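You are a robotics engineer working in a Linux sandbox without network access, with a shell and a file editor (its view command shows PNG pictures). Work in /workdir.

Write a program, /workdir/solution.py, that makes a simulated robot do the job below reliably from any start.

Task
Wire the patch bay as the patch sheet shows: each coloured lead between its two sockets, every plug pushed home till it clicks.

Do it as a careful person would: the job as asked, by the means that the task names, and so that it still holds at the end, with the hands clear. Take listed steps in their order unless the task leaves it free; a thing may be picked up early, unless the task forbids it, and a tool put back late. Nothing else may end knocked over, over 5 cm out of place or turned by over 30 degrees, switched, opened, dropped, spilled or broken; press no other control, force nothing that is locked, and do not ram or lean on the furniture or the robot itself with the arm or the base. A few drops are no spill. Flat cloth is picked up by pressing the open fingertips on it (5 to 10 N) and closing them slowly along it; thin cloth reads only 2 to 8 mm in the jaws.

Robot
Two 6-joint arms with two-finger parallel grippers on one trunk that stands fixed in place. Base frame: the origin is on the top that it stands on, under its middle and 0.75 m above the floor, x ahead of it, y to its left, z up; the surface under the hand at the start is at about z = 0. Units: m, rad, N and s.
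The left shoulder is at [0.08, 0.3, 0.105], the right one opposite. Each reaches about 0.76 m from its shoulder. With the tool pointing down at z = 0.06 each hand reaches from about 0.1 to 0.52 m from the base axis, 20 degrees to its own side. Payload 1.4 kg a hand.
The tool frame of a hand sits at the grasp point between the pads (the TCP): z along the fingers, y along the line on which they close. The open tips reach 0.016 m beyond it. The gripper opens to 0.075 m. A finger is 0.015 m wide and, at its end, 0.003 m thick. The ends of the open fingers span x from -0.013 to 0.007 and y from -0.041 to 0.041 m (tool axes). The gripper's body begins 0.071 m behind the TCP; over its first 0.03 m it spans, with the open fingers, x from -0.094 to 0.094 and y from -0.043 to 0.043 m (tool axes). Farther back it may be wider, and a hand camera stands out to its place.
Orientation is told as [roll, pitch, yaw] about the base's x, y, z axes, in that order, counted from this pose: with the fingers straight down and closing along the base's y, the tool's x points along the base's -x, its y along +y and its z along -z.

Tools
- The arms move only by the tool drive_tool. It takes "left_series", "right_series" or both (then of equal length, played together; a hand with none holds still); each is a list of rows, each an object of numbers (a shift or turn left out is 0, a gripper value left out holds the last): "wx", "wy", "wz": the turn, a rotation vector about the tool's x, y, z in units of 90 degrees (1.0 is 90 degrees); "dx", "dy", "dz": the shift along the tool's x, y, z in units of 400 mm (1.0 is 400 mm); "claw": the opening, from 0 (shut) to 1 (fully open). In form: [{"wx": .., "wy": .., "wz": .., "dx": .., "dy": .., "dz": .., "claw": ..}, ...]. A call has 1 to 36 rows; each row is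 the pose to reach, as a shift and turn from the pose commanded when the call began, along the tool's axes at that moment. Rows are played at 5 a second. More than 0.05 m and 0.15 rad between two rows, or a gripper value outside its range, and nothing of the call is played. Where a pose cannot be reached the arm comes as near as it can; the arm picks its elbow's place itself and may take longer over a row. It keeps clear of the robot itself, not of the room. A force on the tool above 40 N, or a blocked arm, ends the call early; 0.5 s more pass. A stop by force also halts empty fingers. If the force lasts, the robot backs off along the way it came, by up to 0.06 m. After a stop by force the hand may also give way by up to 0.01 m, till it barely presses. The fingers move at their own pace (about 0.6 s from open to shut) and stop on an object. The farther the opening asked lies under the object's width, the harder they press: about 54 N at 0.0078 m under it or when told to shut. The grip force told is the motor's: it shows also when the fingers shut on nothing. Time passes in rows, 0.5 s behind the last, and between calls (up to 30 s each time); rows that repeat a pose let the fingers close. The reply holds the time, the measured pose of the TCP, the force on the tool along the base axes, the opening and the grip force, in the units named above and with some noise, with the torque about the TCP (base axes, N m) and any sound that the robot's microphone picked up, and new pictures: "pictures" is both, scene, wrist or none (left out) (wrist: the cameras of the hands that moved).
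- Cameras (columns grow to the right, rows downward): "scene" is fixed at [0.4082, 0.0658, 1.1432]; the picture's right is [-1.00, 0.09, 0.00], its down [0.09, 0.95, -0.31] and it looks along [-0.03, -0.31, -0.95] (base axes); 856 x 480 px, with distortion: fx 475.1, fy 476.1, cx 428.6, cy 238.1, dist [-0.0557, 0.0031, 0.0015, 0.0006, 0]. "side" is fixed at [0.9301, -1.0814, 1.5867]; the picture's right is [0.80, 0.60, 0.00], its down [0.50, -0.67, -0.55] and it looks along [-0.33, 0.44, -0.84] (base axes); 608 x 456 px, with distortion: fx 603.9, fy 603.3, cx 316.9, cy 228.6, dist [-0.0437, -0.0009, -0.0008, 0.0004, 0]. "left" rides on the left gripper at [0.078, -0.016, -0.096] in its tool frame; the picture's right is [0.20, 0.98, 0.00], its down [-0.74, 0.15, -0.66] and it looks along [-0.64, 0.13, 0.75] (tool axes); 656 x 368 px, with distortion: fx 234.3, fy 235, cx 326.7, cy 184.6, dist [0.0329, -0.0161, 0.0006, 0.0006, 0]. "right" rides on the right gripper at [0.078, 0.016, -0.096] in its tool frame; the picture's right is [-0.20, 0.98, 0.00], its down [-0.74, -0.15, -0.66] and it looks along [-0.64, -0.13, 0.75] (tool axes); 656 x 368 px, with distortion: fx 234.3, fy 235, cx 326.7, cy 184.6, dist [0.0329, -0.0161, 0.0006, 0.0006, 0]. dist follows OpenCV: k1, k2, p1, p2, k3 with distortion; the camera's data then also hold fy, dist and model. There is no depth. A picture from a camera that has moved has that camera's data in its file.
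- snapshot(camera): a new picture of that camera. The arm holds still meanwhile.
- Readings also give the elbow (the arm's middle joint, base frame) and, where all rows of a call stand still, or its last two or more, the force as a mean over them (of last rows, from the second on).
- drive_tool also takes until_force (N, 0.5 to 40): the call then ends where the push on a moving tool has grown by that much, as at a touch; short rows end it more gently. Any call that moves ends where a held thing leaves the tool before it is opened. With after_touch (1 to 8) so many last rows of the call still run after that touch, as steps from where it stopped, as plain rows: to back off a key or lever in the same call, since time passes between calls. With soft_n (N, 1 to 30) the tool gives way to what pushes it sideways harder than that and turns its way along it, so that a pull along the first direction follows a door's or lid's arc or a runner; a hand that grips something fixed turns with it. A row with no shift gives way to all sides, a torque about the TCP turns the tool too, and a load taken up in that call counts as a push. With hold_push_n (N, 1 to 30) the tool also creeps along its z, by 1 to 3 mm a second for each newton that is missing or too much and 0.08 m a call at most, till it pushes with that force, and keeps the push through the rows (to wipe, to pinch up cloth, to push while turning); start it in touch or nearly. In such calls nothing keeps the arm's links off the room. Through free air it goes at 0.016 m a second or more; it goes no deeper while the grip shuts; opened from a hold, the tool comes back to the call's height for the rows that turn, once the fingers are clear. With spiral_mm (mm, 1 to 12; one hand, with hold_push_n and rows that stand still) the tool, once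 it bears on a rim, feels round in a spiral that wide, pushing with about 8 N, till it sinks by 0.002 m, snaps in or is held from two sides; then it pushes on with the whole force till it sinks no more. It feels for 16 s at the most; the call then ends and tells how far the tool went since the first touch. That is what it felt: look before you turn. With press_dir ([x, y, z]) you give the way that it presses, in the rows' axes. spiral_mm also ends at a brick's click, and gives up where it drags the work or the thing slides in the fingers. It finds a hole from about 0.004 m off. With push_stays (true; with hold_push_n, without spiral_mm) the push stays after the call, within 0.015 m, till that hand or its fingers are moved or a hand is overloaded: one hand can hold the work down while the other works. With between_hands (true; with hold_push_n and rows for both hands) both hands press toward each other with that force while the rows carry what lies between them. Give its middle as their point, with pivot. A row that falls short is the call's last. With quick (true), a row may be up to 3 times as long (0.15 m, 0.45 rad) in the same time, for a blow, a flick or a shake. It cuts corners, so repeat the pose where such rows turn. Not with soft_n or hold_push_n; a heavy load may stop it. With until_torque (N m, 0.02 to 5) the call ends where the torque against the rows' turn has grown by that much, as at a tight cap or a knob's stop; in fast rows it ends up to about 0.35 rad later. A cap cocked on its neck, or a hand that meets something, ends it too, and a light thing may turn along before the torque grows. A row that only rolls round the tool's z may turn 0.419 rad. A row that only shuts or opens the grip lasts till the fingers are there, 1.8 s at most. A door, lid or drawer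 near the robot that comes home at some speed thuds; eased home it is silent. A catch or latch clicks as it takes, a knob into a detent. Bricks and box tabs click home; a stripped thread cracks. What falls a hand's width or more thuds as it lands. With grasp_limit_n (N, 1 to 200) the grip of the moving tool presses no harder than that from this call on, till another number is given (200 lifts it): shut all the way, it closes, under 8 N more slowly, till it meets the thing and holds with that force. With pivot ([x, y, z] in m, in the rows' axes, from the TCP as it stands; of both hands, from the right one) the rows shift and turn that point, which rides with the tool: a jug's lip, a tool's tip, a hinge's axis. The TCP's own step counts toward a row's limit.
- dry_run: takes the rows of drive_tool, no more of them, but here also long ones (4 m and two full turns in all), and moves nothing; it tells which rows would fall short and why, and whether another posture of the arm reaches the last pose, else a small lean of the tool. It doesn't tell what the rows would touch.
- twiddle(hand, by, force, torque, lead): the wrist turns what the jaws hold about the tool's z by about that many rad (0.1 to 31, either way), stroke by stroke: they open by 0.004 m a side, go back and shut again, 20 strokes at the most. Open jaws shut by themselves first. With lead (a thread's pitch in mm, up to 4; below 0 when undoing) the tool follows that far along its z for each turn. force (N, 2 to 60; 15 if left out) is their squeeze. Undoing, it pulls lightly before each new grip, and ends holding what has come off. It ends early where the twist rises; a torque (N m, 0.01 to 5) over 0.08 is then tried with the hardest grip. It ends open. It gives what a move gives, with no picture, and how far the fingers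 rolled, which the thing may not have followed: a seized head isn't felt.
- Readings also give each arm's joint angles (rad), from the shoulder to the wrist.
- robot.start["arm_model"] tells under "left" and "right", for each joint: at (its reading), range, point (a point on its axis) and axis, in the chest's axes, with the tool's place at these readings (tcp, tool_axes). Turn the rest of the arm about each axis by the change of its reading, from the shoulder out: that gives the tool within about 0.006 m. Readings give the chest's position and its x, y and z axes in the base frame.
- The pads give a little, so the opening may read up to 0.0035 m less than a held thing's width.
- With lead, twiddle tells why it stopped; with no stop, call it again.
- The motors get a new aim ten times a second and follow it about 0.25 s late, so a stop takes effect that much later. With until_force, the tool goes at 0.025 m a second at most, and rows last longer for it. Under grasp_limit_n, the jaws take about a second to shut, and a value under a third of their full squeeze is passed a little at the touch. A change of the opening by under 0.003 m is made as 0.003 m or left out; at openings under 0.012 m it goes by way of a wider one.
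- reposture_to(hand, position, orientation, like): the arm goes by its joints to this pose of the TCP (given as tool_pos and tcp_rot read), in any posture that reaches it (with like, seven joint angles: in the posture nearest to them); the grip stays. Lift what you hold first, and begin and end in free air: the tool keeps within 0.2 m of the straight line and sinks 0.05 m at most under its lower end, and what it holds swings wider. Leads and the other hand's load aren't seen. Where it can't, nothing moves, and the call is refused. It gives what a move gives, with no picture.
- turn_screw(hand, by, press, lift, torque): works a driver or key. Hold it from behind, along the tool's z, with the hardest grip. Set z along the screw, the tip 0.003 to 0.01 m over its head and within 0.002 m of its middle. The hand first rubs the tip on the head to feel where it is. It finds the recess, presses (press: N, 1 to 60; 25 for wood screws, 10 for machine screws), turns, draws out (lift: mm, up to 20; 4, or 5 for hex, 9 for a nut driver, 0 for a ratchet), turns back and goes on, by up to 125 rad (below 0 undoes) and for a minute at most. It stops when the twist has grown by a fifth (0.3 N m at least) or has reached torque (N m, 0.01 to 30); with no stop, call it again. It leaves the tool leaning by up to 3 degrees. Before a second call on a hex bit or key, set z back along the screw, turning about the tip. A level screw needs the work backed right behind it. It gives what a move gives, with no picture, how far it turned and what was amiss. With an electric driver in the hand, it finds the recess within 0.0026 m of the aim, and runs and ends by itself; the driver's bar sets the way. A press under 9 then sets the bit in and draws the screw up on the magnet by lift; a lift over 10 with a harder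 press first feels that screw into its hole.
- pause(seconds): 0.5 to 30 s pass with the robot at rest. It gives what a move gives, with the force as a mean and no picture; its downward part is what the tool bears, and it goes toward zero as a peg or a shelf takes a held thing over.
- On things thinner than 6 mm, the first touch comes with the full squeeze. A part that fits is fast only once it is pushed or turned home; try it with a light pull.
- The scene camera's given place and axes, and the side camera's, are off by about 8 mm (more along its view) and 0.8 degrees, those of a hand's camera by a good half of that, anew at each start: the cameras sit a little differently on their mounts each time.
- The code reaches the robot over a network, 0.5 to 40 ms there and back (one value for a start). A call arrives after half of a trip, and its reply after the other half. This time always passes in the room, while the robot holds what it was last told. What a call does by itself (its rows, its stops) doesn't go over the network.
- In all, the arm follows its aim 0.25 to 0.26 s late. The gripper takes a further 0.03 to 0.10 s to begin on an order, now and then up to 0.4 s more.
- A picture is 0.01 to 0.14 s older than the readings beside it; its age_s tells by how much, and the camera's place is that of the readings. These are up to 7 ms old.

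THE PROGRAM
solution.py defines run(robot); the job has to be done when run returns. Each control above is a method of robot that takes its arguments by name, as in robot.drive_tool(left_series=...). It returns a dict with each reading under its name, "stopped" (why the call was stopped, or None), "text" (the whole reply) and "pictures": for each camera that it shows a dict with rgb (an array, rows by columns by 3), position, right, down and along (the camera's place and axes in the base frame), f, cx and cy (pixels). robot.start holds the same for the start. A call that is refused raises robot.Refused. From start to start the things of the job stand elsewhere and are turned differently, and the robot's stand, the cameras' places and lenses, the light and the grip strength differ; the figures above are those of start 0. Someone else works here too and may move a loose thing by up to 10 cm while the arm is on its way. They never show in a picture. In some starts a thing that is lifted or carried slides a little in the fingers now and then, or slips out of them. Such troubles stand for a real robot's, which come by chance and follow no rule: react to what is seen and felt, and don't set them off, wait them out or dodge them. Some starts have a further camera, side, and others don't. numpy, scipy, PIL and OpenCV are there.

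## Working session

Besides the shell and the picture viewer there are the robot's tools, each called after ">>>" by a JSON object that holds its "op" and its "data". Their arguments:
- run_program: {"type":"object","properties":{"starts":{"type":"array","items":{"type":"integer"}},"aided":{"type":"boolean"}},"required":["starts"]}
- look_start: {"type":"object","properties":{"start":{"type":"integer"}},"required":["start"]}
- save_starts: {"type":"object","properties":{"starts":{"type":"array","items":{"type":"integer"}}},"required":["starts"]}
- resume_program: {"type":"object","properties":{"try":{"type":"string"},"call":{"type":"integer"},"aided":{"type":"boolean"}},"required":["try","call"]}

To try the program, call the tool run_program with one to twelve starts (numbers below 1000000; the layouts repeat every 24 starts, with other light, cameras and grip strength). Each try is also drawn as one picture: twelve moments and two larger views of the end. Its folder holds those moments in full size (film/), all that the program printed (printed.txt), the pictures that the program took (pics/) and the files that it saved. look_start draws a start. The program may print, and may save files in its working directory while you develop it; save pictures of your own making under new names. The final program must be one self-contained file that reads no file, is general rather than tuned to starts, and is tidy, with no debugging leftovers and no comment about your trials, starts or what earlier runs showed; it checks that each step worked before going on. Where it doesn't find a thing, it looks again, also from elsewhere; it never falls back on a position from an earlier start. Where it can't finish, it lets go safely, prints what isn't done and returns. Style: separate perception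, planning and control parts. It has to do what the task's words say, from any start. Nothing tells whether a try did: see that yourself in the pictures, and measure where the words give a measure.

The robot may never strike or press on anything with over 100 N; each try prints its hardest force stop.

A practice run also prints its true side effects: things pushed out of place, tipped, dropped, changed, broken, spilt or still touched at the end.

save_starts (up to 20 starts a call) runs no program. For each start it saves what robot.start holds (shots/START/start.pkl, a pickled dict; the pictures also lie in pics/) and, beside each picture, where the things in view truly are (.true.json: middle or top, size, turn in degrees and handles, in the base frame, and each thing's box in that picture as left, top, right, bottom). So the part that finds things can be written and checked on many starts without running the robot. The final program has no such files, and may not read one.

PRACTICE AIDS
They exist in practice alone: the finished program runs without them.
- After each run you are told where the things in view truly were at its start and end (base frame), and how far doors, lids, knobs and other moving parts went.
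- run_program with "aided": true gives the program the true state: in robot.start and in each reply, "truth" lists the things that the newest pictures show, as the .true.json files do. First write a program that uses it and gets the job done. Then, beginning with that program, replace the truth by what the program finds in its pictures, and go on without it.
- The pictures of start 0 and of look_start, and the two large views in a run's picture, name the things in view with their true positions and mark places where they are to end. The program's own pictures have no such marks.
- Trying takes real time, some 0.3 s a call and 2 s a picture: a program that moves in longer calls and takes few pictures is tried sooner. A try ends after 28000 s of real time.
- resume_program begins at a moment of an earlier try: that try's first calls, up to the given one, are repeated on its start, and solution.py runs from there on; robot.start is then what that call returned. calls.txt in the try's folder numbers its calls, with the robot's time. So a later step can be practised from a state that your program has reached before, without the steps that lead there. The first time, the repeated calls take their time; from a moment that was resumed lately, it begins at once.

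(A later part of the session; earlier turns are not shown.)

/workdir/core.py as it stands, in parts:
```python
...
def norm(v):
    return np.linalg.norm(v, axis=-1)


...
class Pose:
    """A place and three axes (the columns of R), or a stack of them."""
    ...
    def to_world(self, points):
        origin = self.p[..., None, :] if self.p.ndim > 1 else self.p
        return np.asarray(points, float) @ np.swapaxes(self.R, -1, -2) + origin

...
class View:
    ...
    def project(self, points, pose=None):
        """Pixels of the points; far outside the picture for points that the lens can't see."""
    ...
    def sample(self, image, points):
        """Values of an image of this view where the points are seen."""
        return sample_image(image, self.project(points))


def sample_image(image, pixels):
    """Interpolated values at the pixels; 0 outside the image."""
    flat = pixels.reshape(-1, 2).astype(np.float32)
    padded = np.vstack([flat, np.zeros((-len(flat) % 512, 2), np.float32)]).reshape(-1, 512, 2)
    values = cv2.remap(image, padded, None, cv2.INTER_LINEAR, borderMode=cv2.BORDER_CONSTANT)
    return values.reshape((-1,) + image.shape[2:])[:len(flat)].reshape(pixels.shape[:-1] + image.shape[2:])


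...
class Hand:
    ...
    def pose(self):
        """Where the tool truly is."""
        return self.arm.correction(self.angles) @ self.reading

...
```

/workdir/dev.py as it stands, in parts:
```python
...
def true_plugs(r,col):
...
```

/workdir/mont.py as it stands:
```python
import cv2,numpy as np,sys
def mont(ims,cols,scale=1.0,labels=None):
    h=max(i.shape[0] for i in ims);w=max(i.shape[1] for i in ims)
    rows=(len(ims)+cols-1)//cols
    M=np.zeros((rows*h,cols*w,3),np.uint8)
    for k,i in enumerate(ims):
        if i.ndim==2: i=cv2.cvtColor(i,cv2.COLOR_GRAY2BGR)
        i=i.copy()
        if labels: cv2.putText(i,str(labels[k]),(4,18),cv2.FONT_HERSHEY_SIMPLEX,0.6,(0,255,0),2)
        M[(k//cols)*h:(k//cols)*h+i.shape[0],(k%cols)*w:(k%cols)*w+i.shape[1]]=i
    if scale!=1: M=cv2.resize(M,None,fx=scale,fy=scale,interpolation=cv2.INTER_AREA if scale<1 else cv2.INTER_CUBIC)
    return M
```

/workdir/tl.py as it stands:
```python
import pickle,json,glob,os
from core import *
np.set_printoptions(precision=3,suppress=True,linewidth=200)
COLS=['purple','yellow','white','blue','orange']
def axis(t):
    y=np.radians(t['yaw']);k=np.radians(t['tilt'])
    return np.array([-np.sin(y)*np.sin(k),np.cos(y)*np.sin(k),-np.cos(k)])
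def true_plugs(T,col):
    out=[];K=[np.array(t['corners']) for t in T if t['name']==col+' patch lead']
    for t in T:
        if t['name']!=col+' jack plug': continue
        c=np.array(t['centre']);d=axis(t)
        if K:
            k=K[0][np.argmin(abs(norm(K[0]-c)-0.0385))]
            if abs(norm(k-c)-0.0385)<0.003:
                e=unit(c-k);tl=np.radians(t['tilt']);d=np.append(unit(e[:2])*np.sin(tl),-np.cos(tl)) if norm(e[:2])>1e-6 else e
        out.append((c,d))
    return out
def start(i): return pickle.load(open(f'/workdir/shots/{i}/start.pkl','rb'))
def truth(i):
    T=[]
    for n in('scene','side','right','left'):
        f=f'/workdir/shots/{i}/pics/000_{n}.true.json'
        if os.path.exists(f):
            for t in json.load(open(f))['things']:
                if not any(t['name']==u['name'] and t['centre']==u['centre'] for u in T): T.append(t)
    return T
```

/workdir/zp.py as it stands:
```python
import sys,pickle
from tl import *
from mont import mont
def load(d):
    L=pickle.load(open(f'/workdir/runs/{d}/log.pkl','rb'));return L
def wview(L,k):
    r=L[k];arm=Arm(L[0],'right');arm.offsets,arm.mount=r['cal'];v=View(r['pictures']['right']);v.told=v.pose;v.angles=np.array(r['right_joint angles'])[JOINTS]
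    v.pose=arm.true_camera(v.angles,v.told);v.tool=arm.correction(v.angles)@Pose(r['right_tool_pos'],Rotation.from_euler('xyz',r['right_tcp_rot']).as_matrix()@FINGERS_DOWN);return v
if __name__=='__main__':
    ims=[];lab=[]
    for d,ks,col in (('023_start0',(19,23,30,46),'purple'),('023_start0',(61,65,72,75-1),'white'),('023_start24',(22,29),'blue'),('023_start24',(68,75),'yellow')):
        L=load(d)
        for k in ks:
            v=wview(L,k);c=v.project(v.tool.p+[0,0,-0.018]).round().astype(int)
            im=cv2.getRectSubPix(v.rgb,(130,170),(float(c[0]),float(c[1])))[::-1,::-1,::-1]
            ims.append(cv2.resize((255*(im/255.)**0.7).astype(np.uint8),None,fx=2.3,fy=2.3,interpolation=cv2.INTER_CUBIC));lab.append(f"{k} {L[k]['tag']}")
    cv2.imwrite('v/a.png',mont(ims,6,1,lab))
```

>>> {"op": "run_program", "data": {"starts": [1,2,4,5,7,8,10,11,14,16]}}

```text
start 1: the program ran to its end; ended at 39 s after 17 calls; force stops 0; side effects: none; picture: runs/024_start1/film.png
truly, at the start (base frame, m): purple patch lead middle [0.362, -0.632, 0.004]; purple jack plug middle [0.261, -0.62, 0.007], turned 69.0 degrees; purple jack plug middle [0.278, -0.575, 0.007], turned 70.0 degrees; yellow patch lead middle [0.37, -0.487, 0.004]; yellow jack plug middle [0.271, -0.512, 0.007], turned 91.0 degrees; yellow jack plug middle [0.271, -0.464, 0.007], turned 91.0 degrees; white patch lead middle [0.248, -0.136, 0.005]; white jack plug middle [0.145, -0.153, 0.007], turned 74.0 degrees; white jack plug middle [0.158, -0.107, 0.007], turned 74.0 degrees; blue patch lead middle [0.333, -0.076, 0.004]; blue jack plug middle [0.239, -0.035, 0.007], turned 52.0 degrees; blue jack plug middle [0.269, 0.003, 0.007], turned 52.0 degrees; orange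 patch lead middle [0.306, 0.097, 0.004]; orange jack plug middle [0.204, 0.092, 0.007], turned 79.0 degrees; orange jack plug middle [0.213, 0.139, 0.007], turned 79.0 degrees; burnt valve middle [0.2, 0.48, 0.044], turned 90.0 degrees
truly, at the end (base frame, m): purple patch lead middle [0.362, -0.632, 0.004]; purple jack plug middle [0.261, -0.62, 0.007], turned 69.0 degrees; purple jack plug middle [0.278, -0.575, 0.007], turned 70.0 degrees; yellow patch lead middle [0.37, -0.487, 0.004]; yellow jack plug middle [0.271, -0.512, 0.007], turned 91.0 degrees; yellow jack plug middle [0.271, -0.464, 0.007], turned 91.0 degrees; white patch lead middle [0.248, -0.136, 0.005]; white jack plug middle [0.145, -0.153, 0.007], turned 74.0 degrees; white jack plug middle [0.158, -0.107, 0.007], turned 74.0 degrees; blue patch lead middle [0.333, -0.076, 0.004]; blue jack plug middle [0.239, -0.035, 0.007], turned 52.0 degrees; blue jack plug middle [0.269, 0.003, 0.007], turned 52.0 degrees; orange patch lead middle [0.306, 0.097, 0.004]; orange jack plug middle [0.204, 0.092, 0.007], turned 79.0 degrees; orange jack plug middle [0.213, 0.139, 0.007], turned 79.0 degrees; burnt valve middle [0.2, 0.48, 0.044], turned 90.0 degrees

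start 2: the program ran to its end; ended at 39 s after 17 calls; force stops 0; side effects: none; picture: runs/024_start2/film.png
truly, at the start (base frame, m): purple patch lead middle [0.359, -0.622, 0.004]; purple jack plug middle [0.257, -0.633, 0.007], turned 83.0 degrees; purple jack plug middle [0.264, -0.585, 0.007], turned 83.0 degrees; yellow patch lead middle [0.321, -0.505, 0.004]; yellow jack plug middle [0.222, -0.528, 0.007], turned 90.0 degrees; yellow jack plug middle [0.223, -0.48, 0.007], turned 90.0 degrees; white patch lead middle [0.474, -0.066, 0.0]; white jack plug middle [0.373, -0.08, 0.007], turned 85.0 degrees; white jack plug middle [0.378, -0.032, 0.007], turned 85.0 degrees; blue patch lead middle [0.467, 0.006, 0.0]; blue jack plug middle [0.368, 0.028, 0.007], turned 64.0 degrees; blue jack plug middle [0.389, 0.071, 0.007], turned 64.0 degrees; orange patch lead middle [0.356, 0.11, 0.004]; orange jack plug middle [0.252, 0.116, 0.007], turned 67.0 degrees; orange jack plug middle [0.271, 0.161, 0.007], turned 67.0 degrees; burnt valve middle [0.2, 0.48, 0.044], turned 90.0 degrees
truly, at the end (base frame, m): purple patch lead middle [0.359, -0.622, 0.004]; purple jack plug middle [0.257, -0.633, 0.007], turned 83.0 degrees; purple jack plug middle [0.264, -0.585, 0.007], turned 83.0 degrees; yellow patch lead middle [0.321, -0.505, 0.004]; yellow jack plug middle [0.222, -0.528, 0.007], turned 90.0 degrees; yellow jack plug middle [0.223, -0.48, 0.007], turned 90.0 degrees; white patch lead middle [0.474, -0.066, 0.0]; white jack plug middle [0.373, -0.08, 0.007], turned 85.0 degrees; white jack plug middle [0.378, -0.032, 0.007], turned 85.0 degrees; blue patch lead middle [0.467, 0.006, 0.0]; blue jack plug middle [0.368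, 0.028, 0.007], turned 64.0 degrees; blue jack plug middle [0.389, 0.071, 0.007], turned 64.0 degrees; orange patch lead middle [0.356, 0.11, 0.004]; orange jack plug middle [0.252, 0.116, 0.007], turned 67.0 degrees; orange jack plug middle [0.271, 0.161, 0.007], turned 67.0 degrees; burnt valve middle [0.2, 0.48, 0.044], turned 90.0 degrees

start 4: the program ran to its end; ended at 40 s after 17 calls; force stops 0; side effects: none; picture: runs/024_start4/film.png
truly, at the start (base frame, m): purple patch lead middle [0.463, -0.58, 0.002]; purple jack plug middle [0.369, -0.619, 0.007], turned 99.0 degrees; purple jack plug middle [0.361, -0.571, 0.007], turned 99.0 degrees; yellow patch lead middle [0.42, -0.49, 0.004]; yellow jack plug middle [0.323, -0.523, 0.007], turned 95.0 degrees; yellow jack plug middle [0.319, -0.475, 0.007], turned 95.0 degrees; white patch lead middle [0.246, -0.036, 0.009]; white jack plug middle [0.175, -0.109, 0.007], turned 122.0 degrees; white jack plug middle [0.15, -0.068, 0.007], turned 122.0 degrees; blue patch lead middle [0.386, -0.038, 0.004]; blue jack plug middle [0.288, -0.011, 0.007], turned 61.0 degrees; blue jack plug middle [0.311, 0.031, 0.007], turned 61.0 degrees; orange patch lead middle [0.423, 0.121, 0.004]; orange jack plug middle [0.327, 0.087, 0.007], turned 96.0 degrees; orange jack plug middle [0.322, 0.134, 0.007], turned 96.0 degrees; patch sheet middle [0.096, -0.593, 0.107], turned 95.0 degrees
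truly, at the end (base frame, m): purple patch lead middle [0.463, -0.58, 0.002]; purple jack plug middle [0.369, -0.619, 0.007], turned 99.0 degrees; purple jack plug middle [0.361, -0.571, 0.007], turned 99.0 degrees; yellow patch lead middle [0.42, -0.49, 0.004]; yellow jack plug middle [0.323, -0.523, 0.007], turned 95.0 degrees; yellow jack plug middle [0.319, -0.475, 0.007], turned 95.0 degrees; white patch lead middle [0.246, -0.036, 0.009]; white jack plug middle [0.175, -0.109, 0.007], turned 122.0 degrees; white jack plug middle [0.15, -0.068, 0.007], turned 122.0 degrees; blue patch lead middle [0.386, -0.038, 0.004]; blue jack plug middle [0.288, -0.011, 0.007], turned 61.0 degrees; blue jack plug middle [0.311, 0.031, 0.007], turned 61.0 degrees; orange patch lead middle [0.423, 0.121, 0.004]; orange jack plug middle [0.327, 0.087, 0.007], turned 96.0 degrees; orange jack plug middle [0.322, 0.134, 0.007], turned 96.0 degrees; burnt valve middle [0.2, 0.48, 0.044], turned 90.0 degrees

start 5: the program ran to its end; ended at 39 s after 17 calls; force stops 0; side effects: none; picture: runs/024_start5/film.png
truly, at the start (base frame, m): purple patch lead middle [0.329, -0.576, 0.004]; purple jack plug middle [0.242, -0.63, 0.007], turned 108.0 degrees; purple jack plug middle [0.227, -0.585, 0.007], turned 108.0 degrees; yellow patch lead middle [0.282, -0.45, 0.005]; yellow jack plug middle [0.191, -0.489, 0.007], turned 105.0 degrees; yellow jack plug middle [0.179, -0.443, 0.007], turned 105.0 degrees; white patch lead middle [0.268, -0.108, 0.004]; white jack plug middle [0.166, -0.084, 0.007], turned 57.0 degrees; white jack plug middle [0.193, -0.044, 0.007], turned 57.0 degrees; blue patch lead middle [0.346, 0.04, 0.004]; blue jack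 plug middle [0.245, 0.027, 0.007], turned 84.0 degrees; blue jack plug middle [0.25, 0.075, 0.007], turned 84.0 degrees; orange patch lead middle [0.45, 0.084, 0.003]; orange jack plug middle [0.35, 0.098, 0.007], turned 69.0 degrees; orange jack plug middle [0.367, 0.143, 0.007], turned 69.0 degrees; burnt valve middle [0.2, 0.48, 0.044], turned 90.0 degrees
truly, at the end (base frame, m): purple patch lead middle [0.329, -0.576, 0.004]; purple jack plug middle [0.242, -0.63, 0.007], turned 108.0 degrees; purple jack plug middle [0.227, -0.585, 0.007], turned 108.0 degrees; yellow patch lead middle [0.284, -0.451, 0.004]; yellow jack plug middle [0.191, -0.489, 0.007], turned 105.0 degrees; yellow jack plug middle [0.185, -0.45, 0.007], turned 112.0 degrees; white patch lead middle [0.268, -0.108, 0.004]; white jack plug middle [0.166, -0.084, 0.007], turned 57.0 degrees; white jack plug middle [0.193, -0.044, 0.007], turned 57.0 degrees; blue patch lead middle [0.346, 0.04, 0.004]; blue jack plug middle [0.245, 0.027, 0.007], turned 84.0 degrees; blue jack plug middle [0.25, 0.075, 0.007], turned 84.0 degrees; orange patch lead middle [0.45, 0.084, 0.003]; orange jack plug middle [0.35, 0.098, 0.007], turned 69.0 degrees; orange jack plug middle [0.367, 0.143, 0.007], turned 69.0 degrees; burnt valve middle [0.2, 0.48, 0.044], turned 90.0 degrees

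start 7: the program ran to its end; ended at 39 s after 17 calls; force stops 0; side effects: none; picture: runs/024_start7/film.png
truly, at the start (base frame, m): purple patch lead middle [0.394, -0.646, 0.004]; purple jack plug middle [0.294, -0.627, 0.007], turned 66.0 degrees; purple jack plug middle [0.314, -0.583, 0.007], turned 66.0 degrees; yellow patch lead middle [0.297, -0.539, 0.004]; yellow jack plug middle [0.198, -0.512, 0.007], turned 60.0 degrees; yellow jack plug middle [0.222, -0.471, 0.007], turned 60.0 degrees; white patch lead middle [0.231, -0.197, 0.049]; white jack plug middle [0.171, -0.209, 0.007], turned 83.0 degrees; white jack plug middle [0.177, -0.162, 0.007], turned 83.0 degrees; blue patch lead middle [0.311, 0.051, 0.004]; blue jack plug middle [0.231, -0.013, 0.007], turned 115.0 degrees; blue jack plug middle [0.211, 0.031, 0.007], turned 115.0 degrees; orange patch lead middle [0.381, 0.134, 0.004]; orange jack plug middle [0.28, 0.146, 0.007], turned 70.0 degrees; orange jack plug middle [0.297, 0.191, 0.007], turned 70.0 degrees; burnt valve middle [0.2, 0.48, 0.044], turned 90.0 degrees
truly, at the end (base frame, m): purple patch lead middle [0.394, -0.646, 0.004]; purple jack plug middle [0.294, -0.627, 0.007], turned 66.0 degrees; purple jack plug middle [0.314, -0.583, 0.007], turned 66.0 degrees; yellow patch lead middle [0.297, -0.539, 0.004]; yellow jack plug middle [0.198, -0.512, 0.007], turned 60.0 degrees; yellow jack plug middle [0.222, -0.471, 0.007], turned 60.0 degrees; white patch lead middle [0.231, -0.197, 0.049]; white jack plug middle [0.171, -0.209, 0.007], turned 83.0 degrees; white jack plug middle [0.177, -0.162, 0.007], turned 83.0 degrees; blue patch lead middle [0.311, 0.051, 0.004]; blue jack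 plug middle [0.231, -0.013, 0.007], turned 115.0 degrees; blue jack plug middle [0.211, 0.031, 0.007], turned 115.0 degrees; orange patch lead middle [0.381, 0.134, 0.004]; orange jack plug middle [0.28, 0.146, 0.007], turned 70.0 degrees; orange jack plug middle [0.297, 0.191, 0.007], turned 70.0 degrees; burnt valve middle [0.2, 0.48, 0.044], turned 90.0 degrees

start 8: the program ran to its end; ended at 40 s after 17 calls; force stops 0; side effects: none; picture: runs/024_start8/film.png
truly, at the start (base frame, m): purple patch lead middle [0.423, -0.526, 0.004]; purple jack plug middle [0.334, -0.576, 0.007], turned 106.0 degrees; purple jack plug middle [0.321, -0.53, 0.007], turned 106.0 degrees; yellow patch lead middle [0.382, -0.435, 0.004]; yellow jack plug middle [0.286, -0.469, 0.007], turned 96.0 degrees; yellow jack plug middle [0.281, -0.421, 0.007], turned 96.0 degrees; white patch lead middle [0.275, -0.068, 0.004]; white jack plug middle [0.175, -0.087, 0.007], turned 88.0 degrees; white jack plug middle [0.177, -0.04, 0.007], turned 88.0 degrees; blue patch lead middle [0.367, 0.101, 0.004]; blue jack plug middle [0.281, 0.046, 0.007], turned 108.0 degrees; blue jack plug middle [0.266, 0.092, 0.007], turned 108.0 degrees; orange patch lead middle [0.381, 0.198, 0.004]; orange jack plug middle [0.287, 0.159, 0.007], turned 99.0 degrees; orange jack plug middle [0.279, 0.207, 0.007], turned 99.0 degrees; patch sheet middle [0.102, -0.546, 0.107], turned 89.0 degrees
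truly, at the end (base frame, m): purple patch lead middle [0.423, -0.526, 0.004]; purple jack plug middle [0.334, -0.576, 0.007], turned 106.0 degrees; purple jack plug middle [0.321, -0.53, 0.007], turned 106.0 degrees; yellow patch lead middle [0.382, -0.435, 0.004]; yellow jack plug middle [0.286, -0.469, 0.007], turned 96.0 degrees; yellow jack plug middle [0.281, -0.421, 0.007], turned 96.0 degrees; white patch lead middle [0.275, -0.068, 0.004]; white jack plug middle [0.175, -0.087, 0.007], turned 88.0 degrees; white jack plug middle [0.177, -0.04, 0.007], turned 88.0 degrees; blue patch lead middle [0.367, 0.101, 0.004]; blue jack plug middle [0.281, 0.046, 0.007], turned 108.0 degrees; blue jack plug middle [0.266, 0.092, 0.007], turned 108.0 degrees; orange patch lead middle [0.381, 0.198, 0.004]; orange jack plug middle [0.287, 0.159, 0.007], turned 99.0 degrees; orange jack plug middle [0.279, 0.207, 0.007], turned 99.0 degrees; burnt valve middle [0.2, 0.53, 0.044], turned 90.0 degrees

start 10: the program ran to its end; ended at 39 s after 17 calls; force stops 0; side effects: none; picture: runs/024_start10/film.png
truly, at the start (base frame, m): purple patch lead middle [0.383, -0.62, 0.004]; purple jack plug middle [0.281, -0.622, 0.007], turned 77.0 degrees; purple jack plug middle [0.291, -0.575, 0.007], turned 78.0 degrees; yellow patch lead middle [0.384, -0.521, 0.004]; yellow jack plug middle [0.283, -0.522, 0.007], turned 77.0 degrees; yellow jack plug middle [0.293, -0.476, 0.007], turned 77.0 degrees; white patch lead middle [0.287, -0.116, 0.004]; white jack plug middle [0.186, -0.129, 0.007], turned 85.0 degrees; white jack plug middle [0.191, -0.082, 0.007], turned 84.0 degrees; blue patch lead middle [0.328, 0.054, 0.004]; blue jack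 plug middle [0.232, 0.022, 0.007], turned 95.0 degrees; blue jack plug middle [0.228, 0.07, 0.007], turned 95.0 degrees; orange patch lead middle [0.383, 0.215, 0.004]; orange jack plug middle [0.311, 0.144, 0.007], turned 121.0 degrees; orange jack plug middle [0.286, 0.185, 0.007], turned 121.0 degrees; burnt valve middle [0.2, 0.48, 0.044], turned 90.0 degrees
truly, at the end (base frame, m): purple patch lead middle [0.383, -0.62, 0.004]; purple jack plug middle [0.281, -0.622, 0.007], turned 77.0 degrees; purple jack plug middle [0.291, -0.575, 0.007], turned 78.0 degrees; yellow patch lead middle [0.384, -0.521, 0.004]; yellow jack plug middle [0.283, -0.522, 0.007], turned 77.0 degrees; yellow jack plug middle [0.293, -0.476, 0.007], turned 77.0 degrees; white patch lead middle [0.287, -0.116, 0.004]; white jack plug middle [0.186, -0.129, 0.007], turned 85.0 degrees; white jack plug middle [0.191, -0.082, 0.007], turned 84.0 degrees; blue patch lead middle [0.328, 0.054, 0.004]; blue jack plug middle [0.232, 0.022, 0.007], turned 95.0 degrees; blue jack plug middle [0.228, 0.07, 0.007], turned 95.0 degrees; orange patch lead middle [0.383, 0.215, 0.004]; orange jack plug middle [0.311, 0.144, 0.007], turned 121.0 degrees; orange jack plug middle [0.286, 0.185, 0.007], turned 121.0 degrees; burnt valve middle [0.2, 0.48, 0.044], turned 90.0 degrees

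start 11: the program ran to its end; ended at 38 s after 17 calls; force stops 0; side effects: none; picture: runs/024_start11/film.png
truly, at the start (base frame, m): purple patch lead middle [0.384, -0.579, 0.004]; purple jack plug middle [0.291, -0.619, 0.007], turned 100.0 degrees; purple jack plug middle [0.282, -0.572, 0.007], turned 100.0 degrees; yellow patch lead middle [0.371, -0.48, 0.004]; yellow jack plug middle [0.276, -0.518, 0.007], turned 98.0 degrees; yellow jack plug middle [0.269, -0.47, 0.007], turned 98.0 degrees; white patch lead middle [0.384, -0.075, 0.004]; white jack plug middle [0.282, -0.079, 0.007], turned 79.0 degrees; white jack plug middle [0.291, -0.032, 0.007], turned 79.0 degrees; blue patch lead middle [0.24, -0.056, 0.009]; blue jack plug middle [0.144, -0.031, 0.007], turned 64.0 degrees; blue jack plug middle [0.165, 0.012, 0.007], turned 64.0 degrees; orange patch lead middle [0.413, 0.056, 0.004]; orange jack plug middle [0.315, 0.028, 0.007], turned 93.0 degrees; orange jack plug middle [0.313, 0.076, 0.007], turned 93.0 degrees; burnt valve middle [0.2, 0.48, 0.044], turned 90.0 degrees
truly, at the end (base frame, m): purple patch lead middle [0.384, -0.579, 0.004]; purple jack plug middle [0.291, -0.619, 0.007], turned 100.0 degrees; purple jack plug middle [0.282, -0.572, 0.007], turned 100.0 degrees; yellow patch lead middle [0.371, -0.48, 0.004]; yellow jack plug middle [0.276, -0.518, 0.007], turned 98.0 degrees; yellow jack plug middle [0.269, -0.47, 0.007], turned 98.0 degrees; white patch lead middle [0.384, -0.075, 0.004]; white jack plug middle [0.282, -0.079, 0.007], turned 79.0 degrees; white jack plug middle [0.291, -0.032, 0.007], turned 79.0 degrees; blue patch lead middle [0.24, -0.056, 0.009]; blue jack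 plug middle [0.144, -0.031, 0.007], turned 64.0 degrees; blue jack plug middle [0.165, 0.012, 0.007], turned 64.0 degrees; orange patch lead middle [0.413, 0.056, 0.004]; orange jack plug middle [0.315, 0.028, 0.007], turned 93.0 degrees; orange jack plug middle [0.313, 0.076, 0.007], turned 93.0 degrees; burnt valve middle [0.2, 0.48, 0.044], turned 90.0 degrees

start 14: the program ran to its end; ended at 40 s after 17 calls; force stops 0; side effects: none; picture: runs/024_start14/film.png
truly, at the start (base frame, m): purple patch lead middle [0.381, -0.605, 0.004]; purple jack plug middle [0.281, -0.621, 0.007], turned 86.0 degrees; purple jack plug middle [0.284, -0.573, 0.007], turned 86.0 degrees; yellow patch lead middle [0.344, -0.487, 0.004]; yellow jack plug middle [0.247, -0.517, 0.007], turned 94.0 degrees; yellow jack plug middle [0.244, -0.469, 0.007], turned 94.0 degrees; white patch lead middle [0.252, -0.039, 0.004]; white jack plug middle [0.177, -0.108, 0.007], turned 118.0 degrees; white jack plug middle [0.153, -0.066, 0.007], turned 120.0 degrees; blue patch lead middle [0.473, 0.001, 0.0]; blue jack plug middle [0.372, 0.015, 0.007], turned 68.0 degrees; blue jack plug middle [0.39, 0.06, 0.007], turned 69.0 degrees; orange patch lead middle [0.365, 0.013, 0.004]; orange jack plug middle [0.269, -0.026, 0.007], turned 99.0 degrees; orange jack plug middle [0.264, 0.026, 0.007], turned 97.0 degrees; patch sheet middle [0.027, -0.557, 0.107], turned 118.0 degrees
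truly, at the end (base frame, m): purple patch lead middle [0.381, -0.605, 0.004]; purple jack plug middle [0.281, -0.621, 0.007], turned 86.0 degrees; purple jack plug middle [0.284, -0.573, 0.007], turned 86.0 degrees; yellow patch lead middle [0.344, -0.487, 0.004]; yellow jack plug middle [0.247, -0.517, 0.007], turned 94.0 degrees; yellow jack plug middle [0.244, -0.469, 0.007], turned 94.0 degrees; white patch lead middle [0.252, -0.039, 0.004]; white jack plug middle [0.177, -0.108, 0.007], turned 118.0 degrees; white jack plug middle [0.153, -0.066, 0.007], turned 120.0 degrees; blue patch lead middle [0.473, 0.001, 0.0]; blue jack plug middle [0.372, 0.015, 0.007], turned 68.0 degrees; blue jack plug middle [0.39, 0.06, 0.007], turned 69.0 degrees; orange patch lead middle [0.365, 0.013, 0.004]; orange jack plug middle [0.269, -0.026, 0.007], turned 99.0 degrees; orange jack plug middle [0.264, 0.026, 0.007], turned 97.0 degrees; burnt valve middle [0.2, 0.48, 0.044], turned 90.0 degrees

start 16: the program ran to its end; ended at 38 s after 17 calls; force stops 0; side effects: none; picture: runs/024_start16/film.png
truly, at the start (base frame, m): purple patch lead middle [0.373, -0.605, 0.004]; purple jack plug middle [0.273, -0.625, 0.007], turned 88.0 degrees; purple jack plug middle [0.275, -0.577, 0.007], turned 88.0 degrees; yellow patch lead middle [0.379, -0.496, 0.004]; yellow jack plug middle [0.283, -0.529, 0.007], turned 96.0 degrees; yellow jack plug middle [0.278, -0.481, 0.007], turned 96.0 degrees; white patch lead middle [0.246, -0.063, 0.004]; white jack plug middle [0.16, -0.118, 0.007], turned 109.0 degrees; white jack plug middle [0.145, -0.073, 0.007], turned 109.0 degrees; blue patch lead middle [0.343, 0.044, 0.006]; blue jack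 plug middle [0.246, 0.015, 0.007], turned 93.0 degrees; blue jack plug middle [0.243, 0.064, 0.007], turned 90.0 degrees; orange patch lead middle [0.278, 0.096, 0.004]; orange jack plug middle [0.179, 0.123, 0.007], turned 62.0 degrees; orange jack plug middle [0.203, 0.165, 0.007], turned 61.0 degrees; burnt valve middle [0.2, 0.48, 0.044], turned 90.0 degrees
truly, at the end (base frame, m): purple patch lead middle [0.373, -0.605, 0.004]; purple jack plug middle [0.273, -0.625, 0.007], turned 88.0 degrees; purple jack plug middle [0.275, -0.577, 0.007], turned 88.0 degrees; yellow patch lead middle [0.379, -0.496, 0.004]; yellow jack plug middle [0.283, -0.529, 0.007], turned 96.0 degrees; yellow jack plug middle [0.278, -0.481, 0.007], turned 96.0 degrees; white patch lead middle [0.246, -0.063, 0.004]; white jack plug middle [0.16, -0.118, 0.007], turned 109.0 degrees; white jack plug middle [0.145, -0.073, 0.007], turned 109.0 degrees; blue patch lead middle [0.343, 0.044, 0.006]; blue jack plug middle [0.246, 0.015, 0.007], turned 93.0 degrees; blue jack plug middle [0.243, 0.064, 0.007], turned 90.0 degrees; orange patch lead middle [0.278, 0.096, 0.004]; orange jack plug middle [0.179, 0.123, 0.007], turned 62.0 degrees; orange jack plug middle [0.203, 0.165, 0.007], turned 61.0 degrees; burnt valve middle [0.2, 0.48, 0.044], turned 90.0 degrees
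```

```bash
cd /workdir; grep -E "^[0-9]+ \[(look|low)" runs/024_start5/trace.txt | cut -c1-200; python3 - <<'E'
from zp import *
import glob
f=sorted(glob.glob('runs/024_start5/film/*.png'))
ims=[cv2.imread(x) for x in f[6:12]]
cv2.imwrite('v/b.png',mont(ims,3,0.65,[x[-10:] for x in f[6:12]]))
L=load('024_start5')
ims=[L[k]['pictures']['right']['rgb'][...,::-1] for k in (7,8,9,10,11,12,13,14,17)]
cv2.imwrite('v/a.png',mont(ims,3,0.85,list((7,8,9,10,11,12,13,14,17))))
E
```

```text
7 [look] t=15.3 p=[ 299.4 -121.9  149.3] [59.7  9.7 -0.2] e=[-0.4 -1.7 -0.7] [-0.3 -0.1 -0.4] F=[-0.8, 0.0, -0.2] w=0.075 g=0.1 
8 [look] t=16.9 p=[297.9  19.2 149.5] [55.3 19.8 -0.1] e=[-2.  -0.4 -0.5] [-0.1 -0.   0.3] F=[2.4, 2.2, 0.9] w=0.075 g=0.0 
9 [look] t=19.3 p=[298.4 -20.1 150. ] [ 0.2 10.1 -0. ] e=[-1.4  0.2  0.1] [ 0.1 -0.2  0.2] F=[-2.9, -3.6, -2.2] w=0.075 g=0.1 
10 [look] t=22.6 p=[ 321.  -519.3  151.2] [ 0.1  5.2 -0.4] e=[1.4 0.5 1.2] [-0.4 -0.2  0. ] F=[-1.2, 1.4, 0.1] w=0.075 g=0.0 
11 [look] t=25.2 p=[ 300.7 -460.6  150.4] [-60.1   9.6   0. ] e=[ 0.9 -0.8  0.5] [ 0.3  0.1 -0. ] F=[0.6, -0.4, 0.8] w=0.075 g=0.0 
12 [look] t=27.5 p=[ 358.6 -441.   150.8] [-115.2   14.7    0. ] e=[-1.1 -1.2  0.8] [ 0.2 -0.2 -0.1] F=[0.9, -0.8, 0.5] w=0.075 g=0.1 
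13 [look] t=29.1 p=[ 357.6 -519.2  167.4] [-129.9   33.2    7.1] e=[-0.3  1.5  0.7] [-0.  -0.3  0.5] F=[-0.9, 1.8, -0.8] w=0.075 g=0.1 
14 [low] t=32.9 p=[ 279.4 -270.6  134.3] [-20.4  55.   -0.1] e=[-0.4 -0.5 -0.7] [ 0.   0.  -0.5] F=[-0.3, 0.5, -0.1] w=0.0 g=45.7 
15 [low] t=34.6 p=[ 299.2 -200.1  109.9] [-50.1  55.1   0.1] e=[-0.7 -0.1 -0.1] [-0.  -0.1 -0. ] F=[0.4, -1.2, 0.5] w=0.0 g=46.8 
16 [low] t=36.4 p=[ 301.8 -359.1  110.1] [-19.9  54.7   0.2] e=[1.9 0.9 0.2] [0.2 0.2 0.4] F=[1.0, -0.7, 0.8] w=0.0 g=46.1 
17 [low] t=38.9 p=[ 299.6 -271.9  108.8] [45.1 54.9 -0.6] e=[-0.2 -2.  -1.1] [-0.3 -0.2 -0.4] F=[-0.8, 1.2, 0.1] w=0.0 g=46.0 
```

View /workdir/v/a.png

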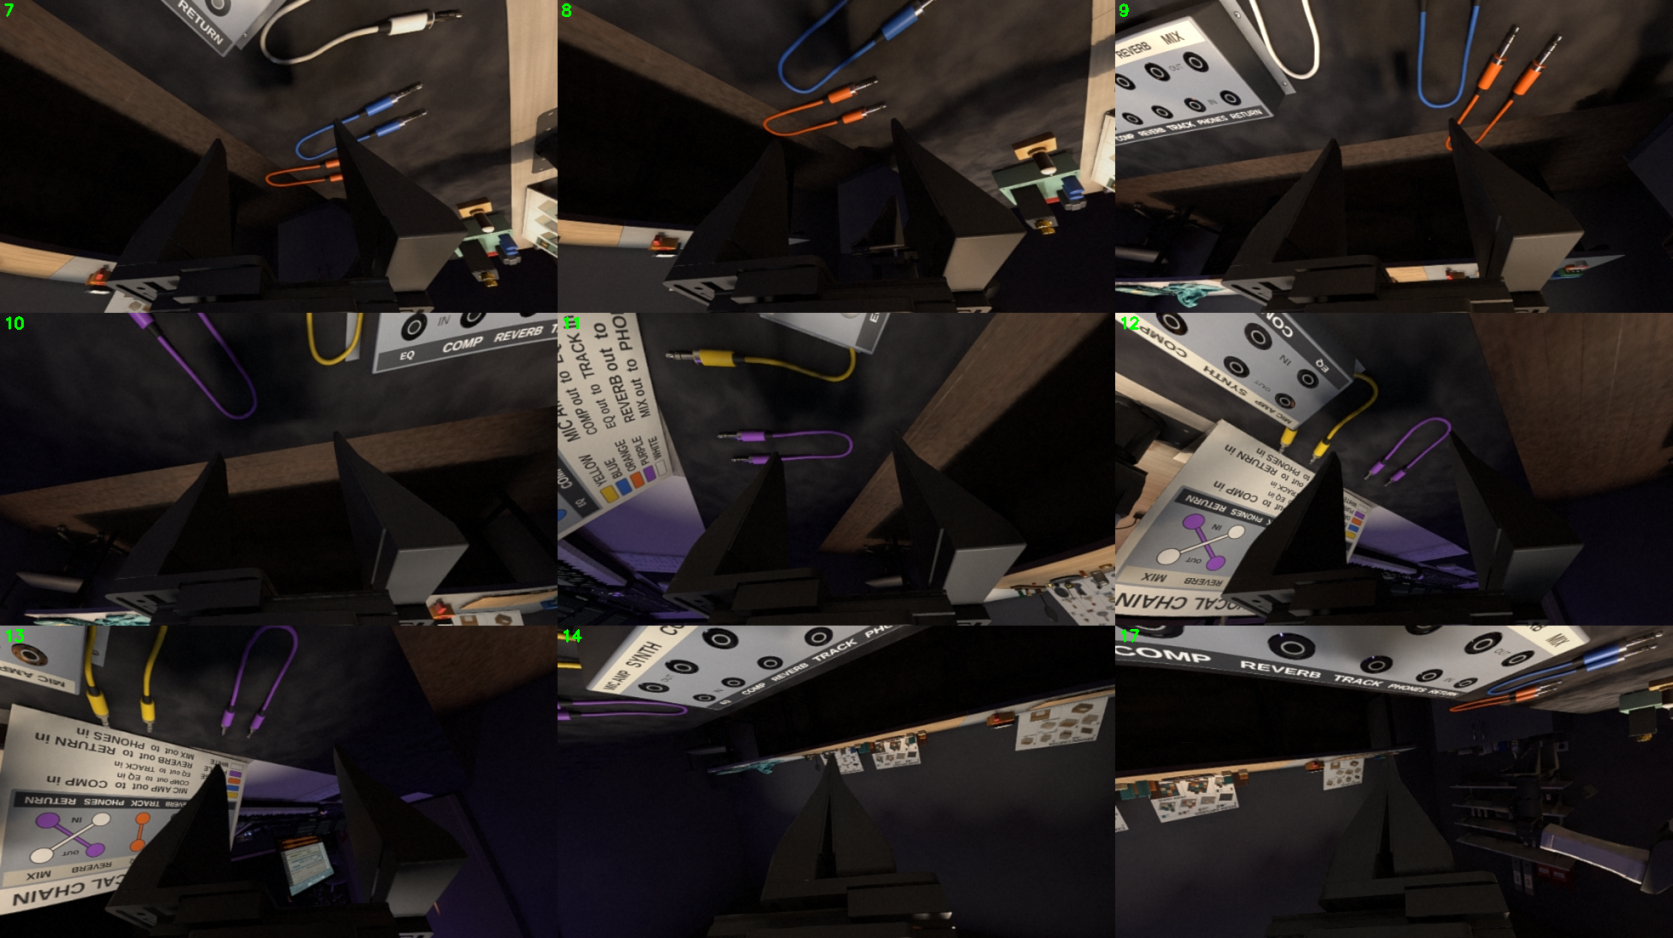

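View /workdir/v/b.png

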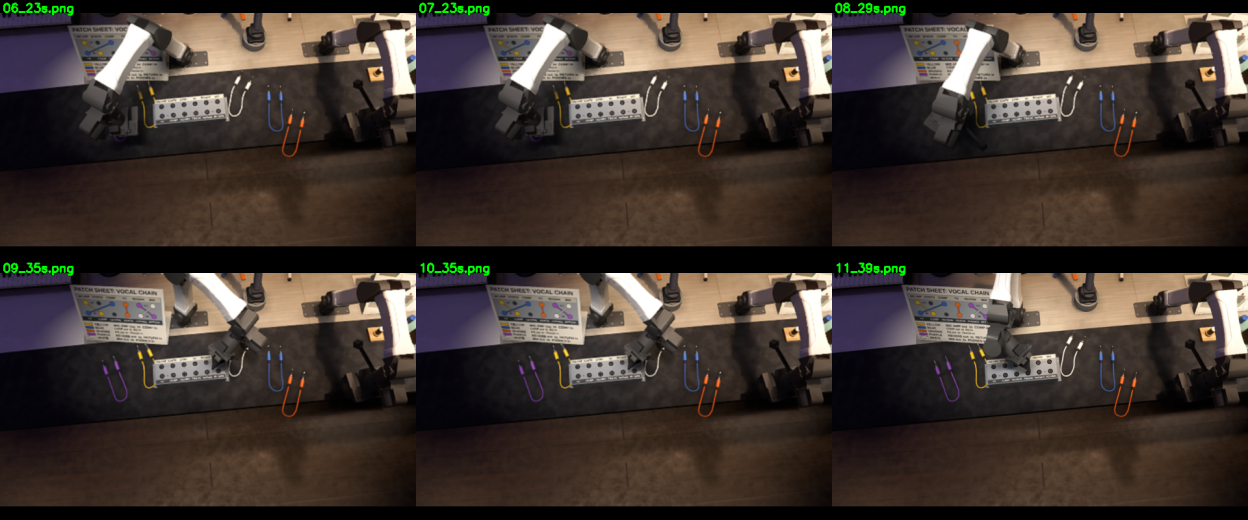

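```bash
cd /workdir; cat > t9.py <<'E'
from zp import *
import glob
C={c:[] for c in COLS}
for d in sorted(glob.glob('runs/024_*')):
    i=int(d.split('start')[1]);L=load(d[5:]);T=truth(i);row=[]
    for col in COLS:
        vals=[]
        for c,dd in true_plugs(T,col):
            for k in range(2,14):
                if 'right' not in L[k]['pictures']: continue
                v=wview(L,k);p=v.project(c-0.013*dd+[0,0,0.003])
                if 10<p[0]<640 and 10<p[1]<140 and norm(v.pose.p-c)<0.36:
                    l=sample_image(cv2.GaussianBlur(v.logs,(0,0),1),p[None])[0];vals.append([l.mean(),l[0]-l[2],l[1]-(l[0]+l[2])/2])
        row.append(np.median(vals,0).round(2) if vals else None)
    v=wview(L,2);l=np.median(v.sample(v.logs,Pose(*L[-1]['state']['bay']).to_world(np.array([[0,y,0] for y in np.arange(-2,3)*0.043]))),0)
    print(i,*row,'plate',np.round([l.mean(),l[0]-l[2],l[1]-(l[0]+l[2])/2],2),(L[-1]['state']['bay'][0]*1000).round(1))
E
python3 t9.py
```

```text
1 [ 4.43 -0.09 -0.69] [4.17 1.25 0.37] None [ 3.9   0.15 -0.05] [ 3.01  0.35 -0.1 ] plate [ 5.06  0.13 -0.03] [ 277.8 -285.9   45. ]
10 [ 4.64 -0.21 -0.65] [3.79 0.93 0.28] [5.47 0.03 0.  ] [ 4.66 -0.85 -0.06] [4.09 2.4  0.25] plate [ 5.    0.04 -0.02] [ 288.5 -289.5   45. ]
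11 [ 4.56 -0.1  -0.69] [4.54 1.58 0.5 ] [5.32 0.2  0.03] [ 5.32 -0.52  0.04] [4.57 1.81 0.15] plate [5.07 0.06 0.01] [ 293.3 -293.6   45. ]
14 [ 4.6  -0.04 -0.58] [4.49 0.65 0.16] None [ 4.03 -0.63 -0.19] [4.9  1.22 0.01] plate [ 5.22  0.12 -0.  ] [ 304.9 -287.9   45. ]
16 [ 4.74 -0.16 -0.68] [4.51 1.02 0.32] None [ 4.47 -0.86 -0.06] [4.05 2.19 0.2 ] plate [ 5.03  0.03 -0.01] [ 296.6 -289.9   45. ]
2 [ 3.26 -0.02 -0.22] [3.54 0.89 0.28] [ 3.79  0.19 -0.  ] [ 4.03 -0.48 -0.08] [4.66 1.41 0.03] plate [4.86 0.   0.01] [ 286.2 -297.9   45. ]
4 [ 3.92 -0.23 -0.67] [3.91 1.52 0.58] None [ 4.38 -0.9  -0.02] [4.67 1.65 0.1 ] plate [4.96 0.   0.03] [ 285.6 -291.8   45. ]
5 [ 3.59  0.06 -0.13] [3.44 0.61 0.15] [ 3.82  0.36 -0.01] [ 4.74 -0.67 -0.03] [ 4.1   1.3  -0.02] plate [ 5.09  0.08 -0.  ] [ 278.4 -295.5   45. ]
7 [ 3.52  0.08 -0.06] [3.84 0.36 0.03] [ 4.16  0.21 -0.07] [ 4.31 -1.01 -0.05] [ 3.3   0.86 -0.15] plate [ 4.81  0.16 -0.01] [ 301.8 -283.5   45. ]
8 [ 3.72 -0.28 -0.72] [4.29 0.74 0.19] [5.44 0.09 0.01] [ 4.37 -0.83 -0.06] [4.41 1.85 0.12] plate [ 4.82  0.01 -0.03] [ 290.2 -240.6   45. ]
```

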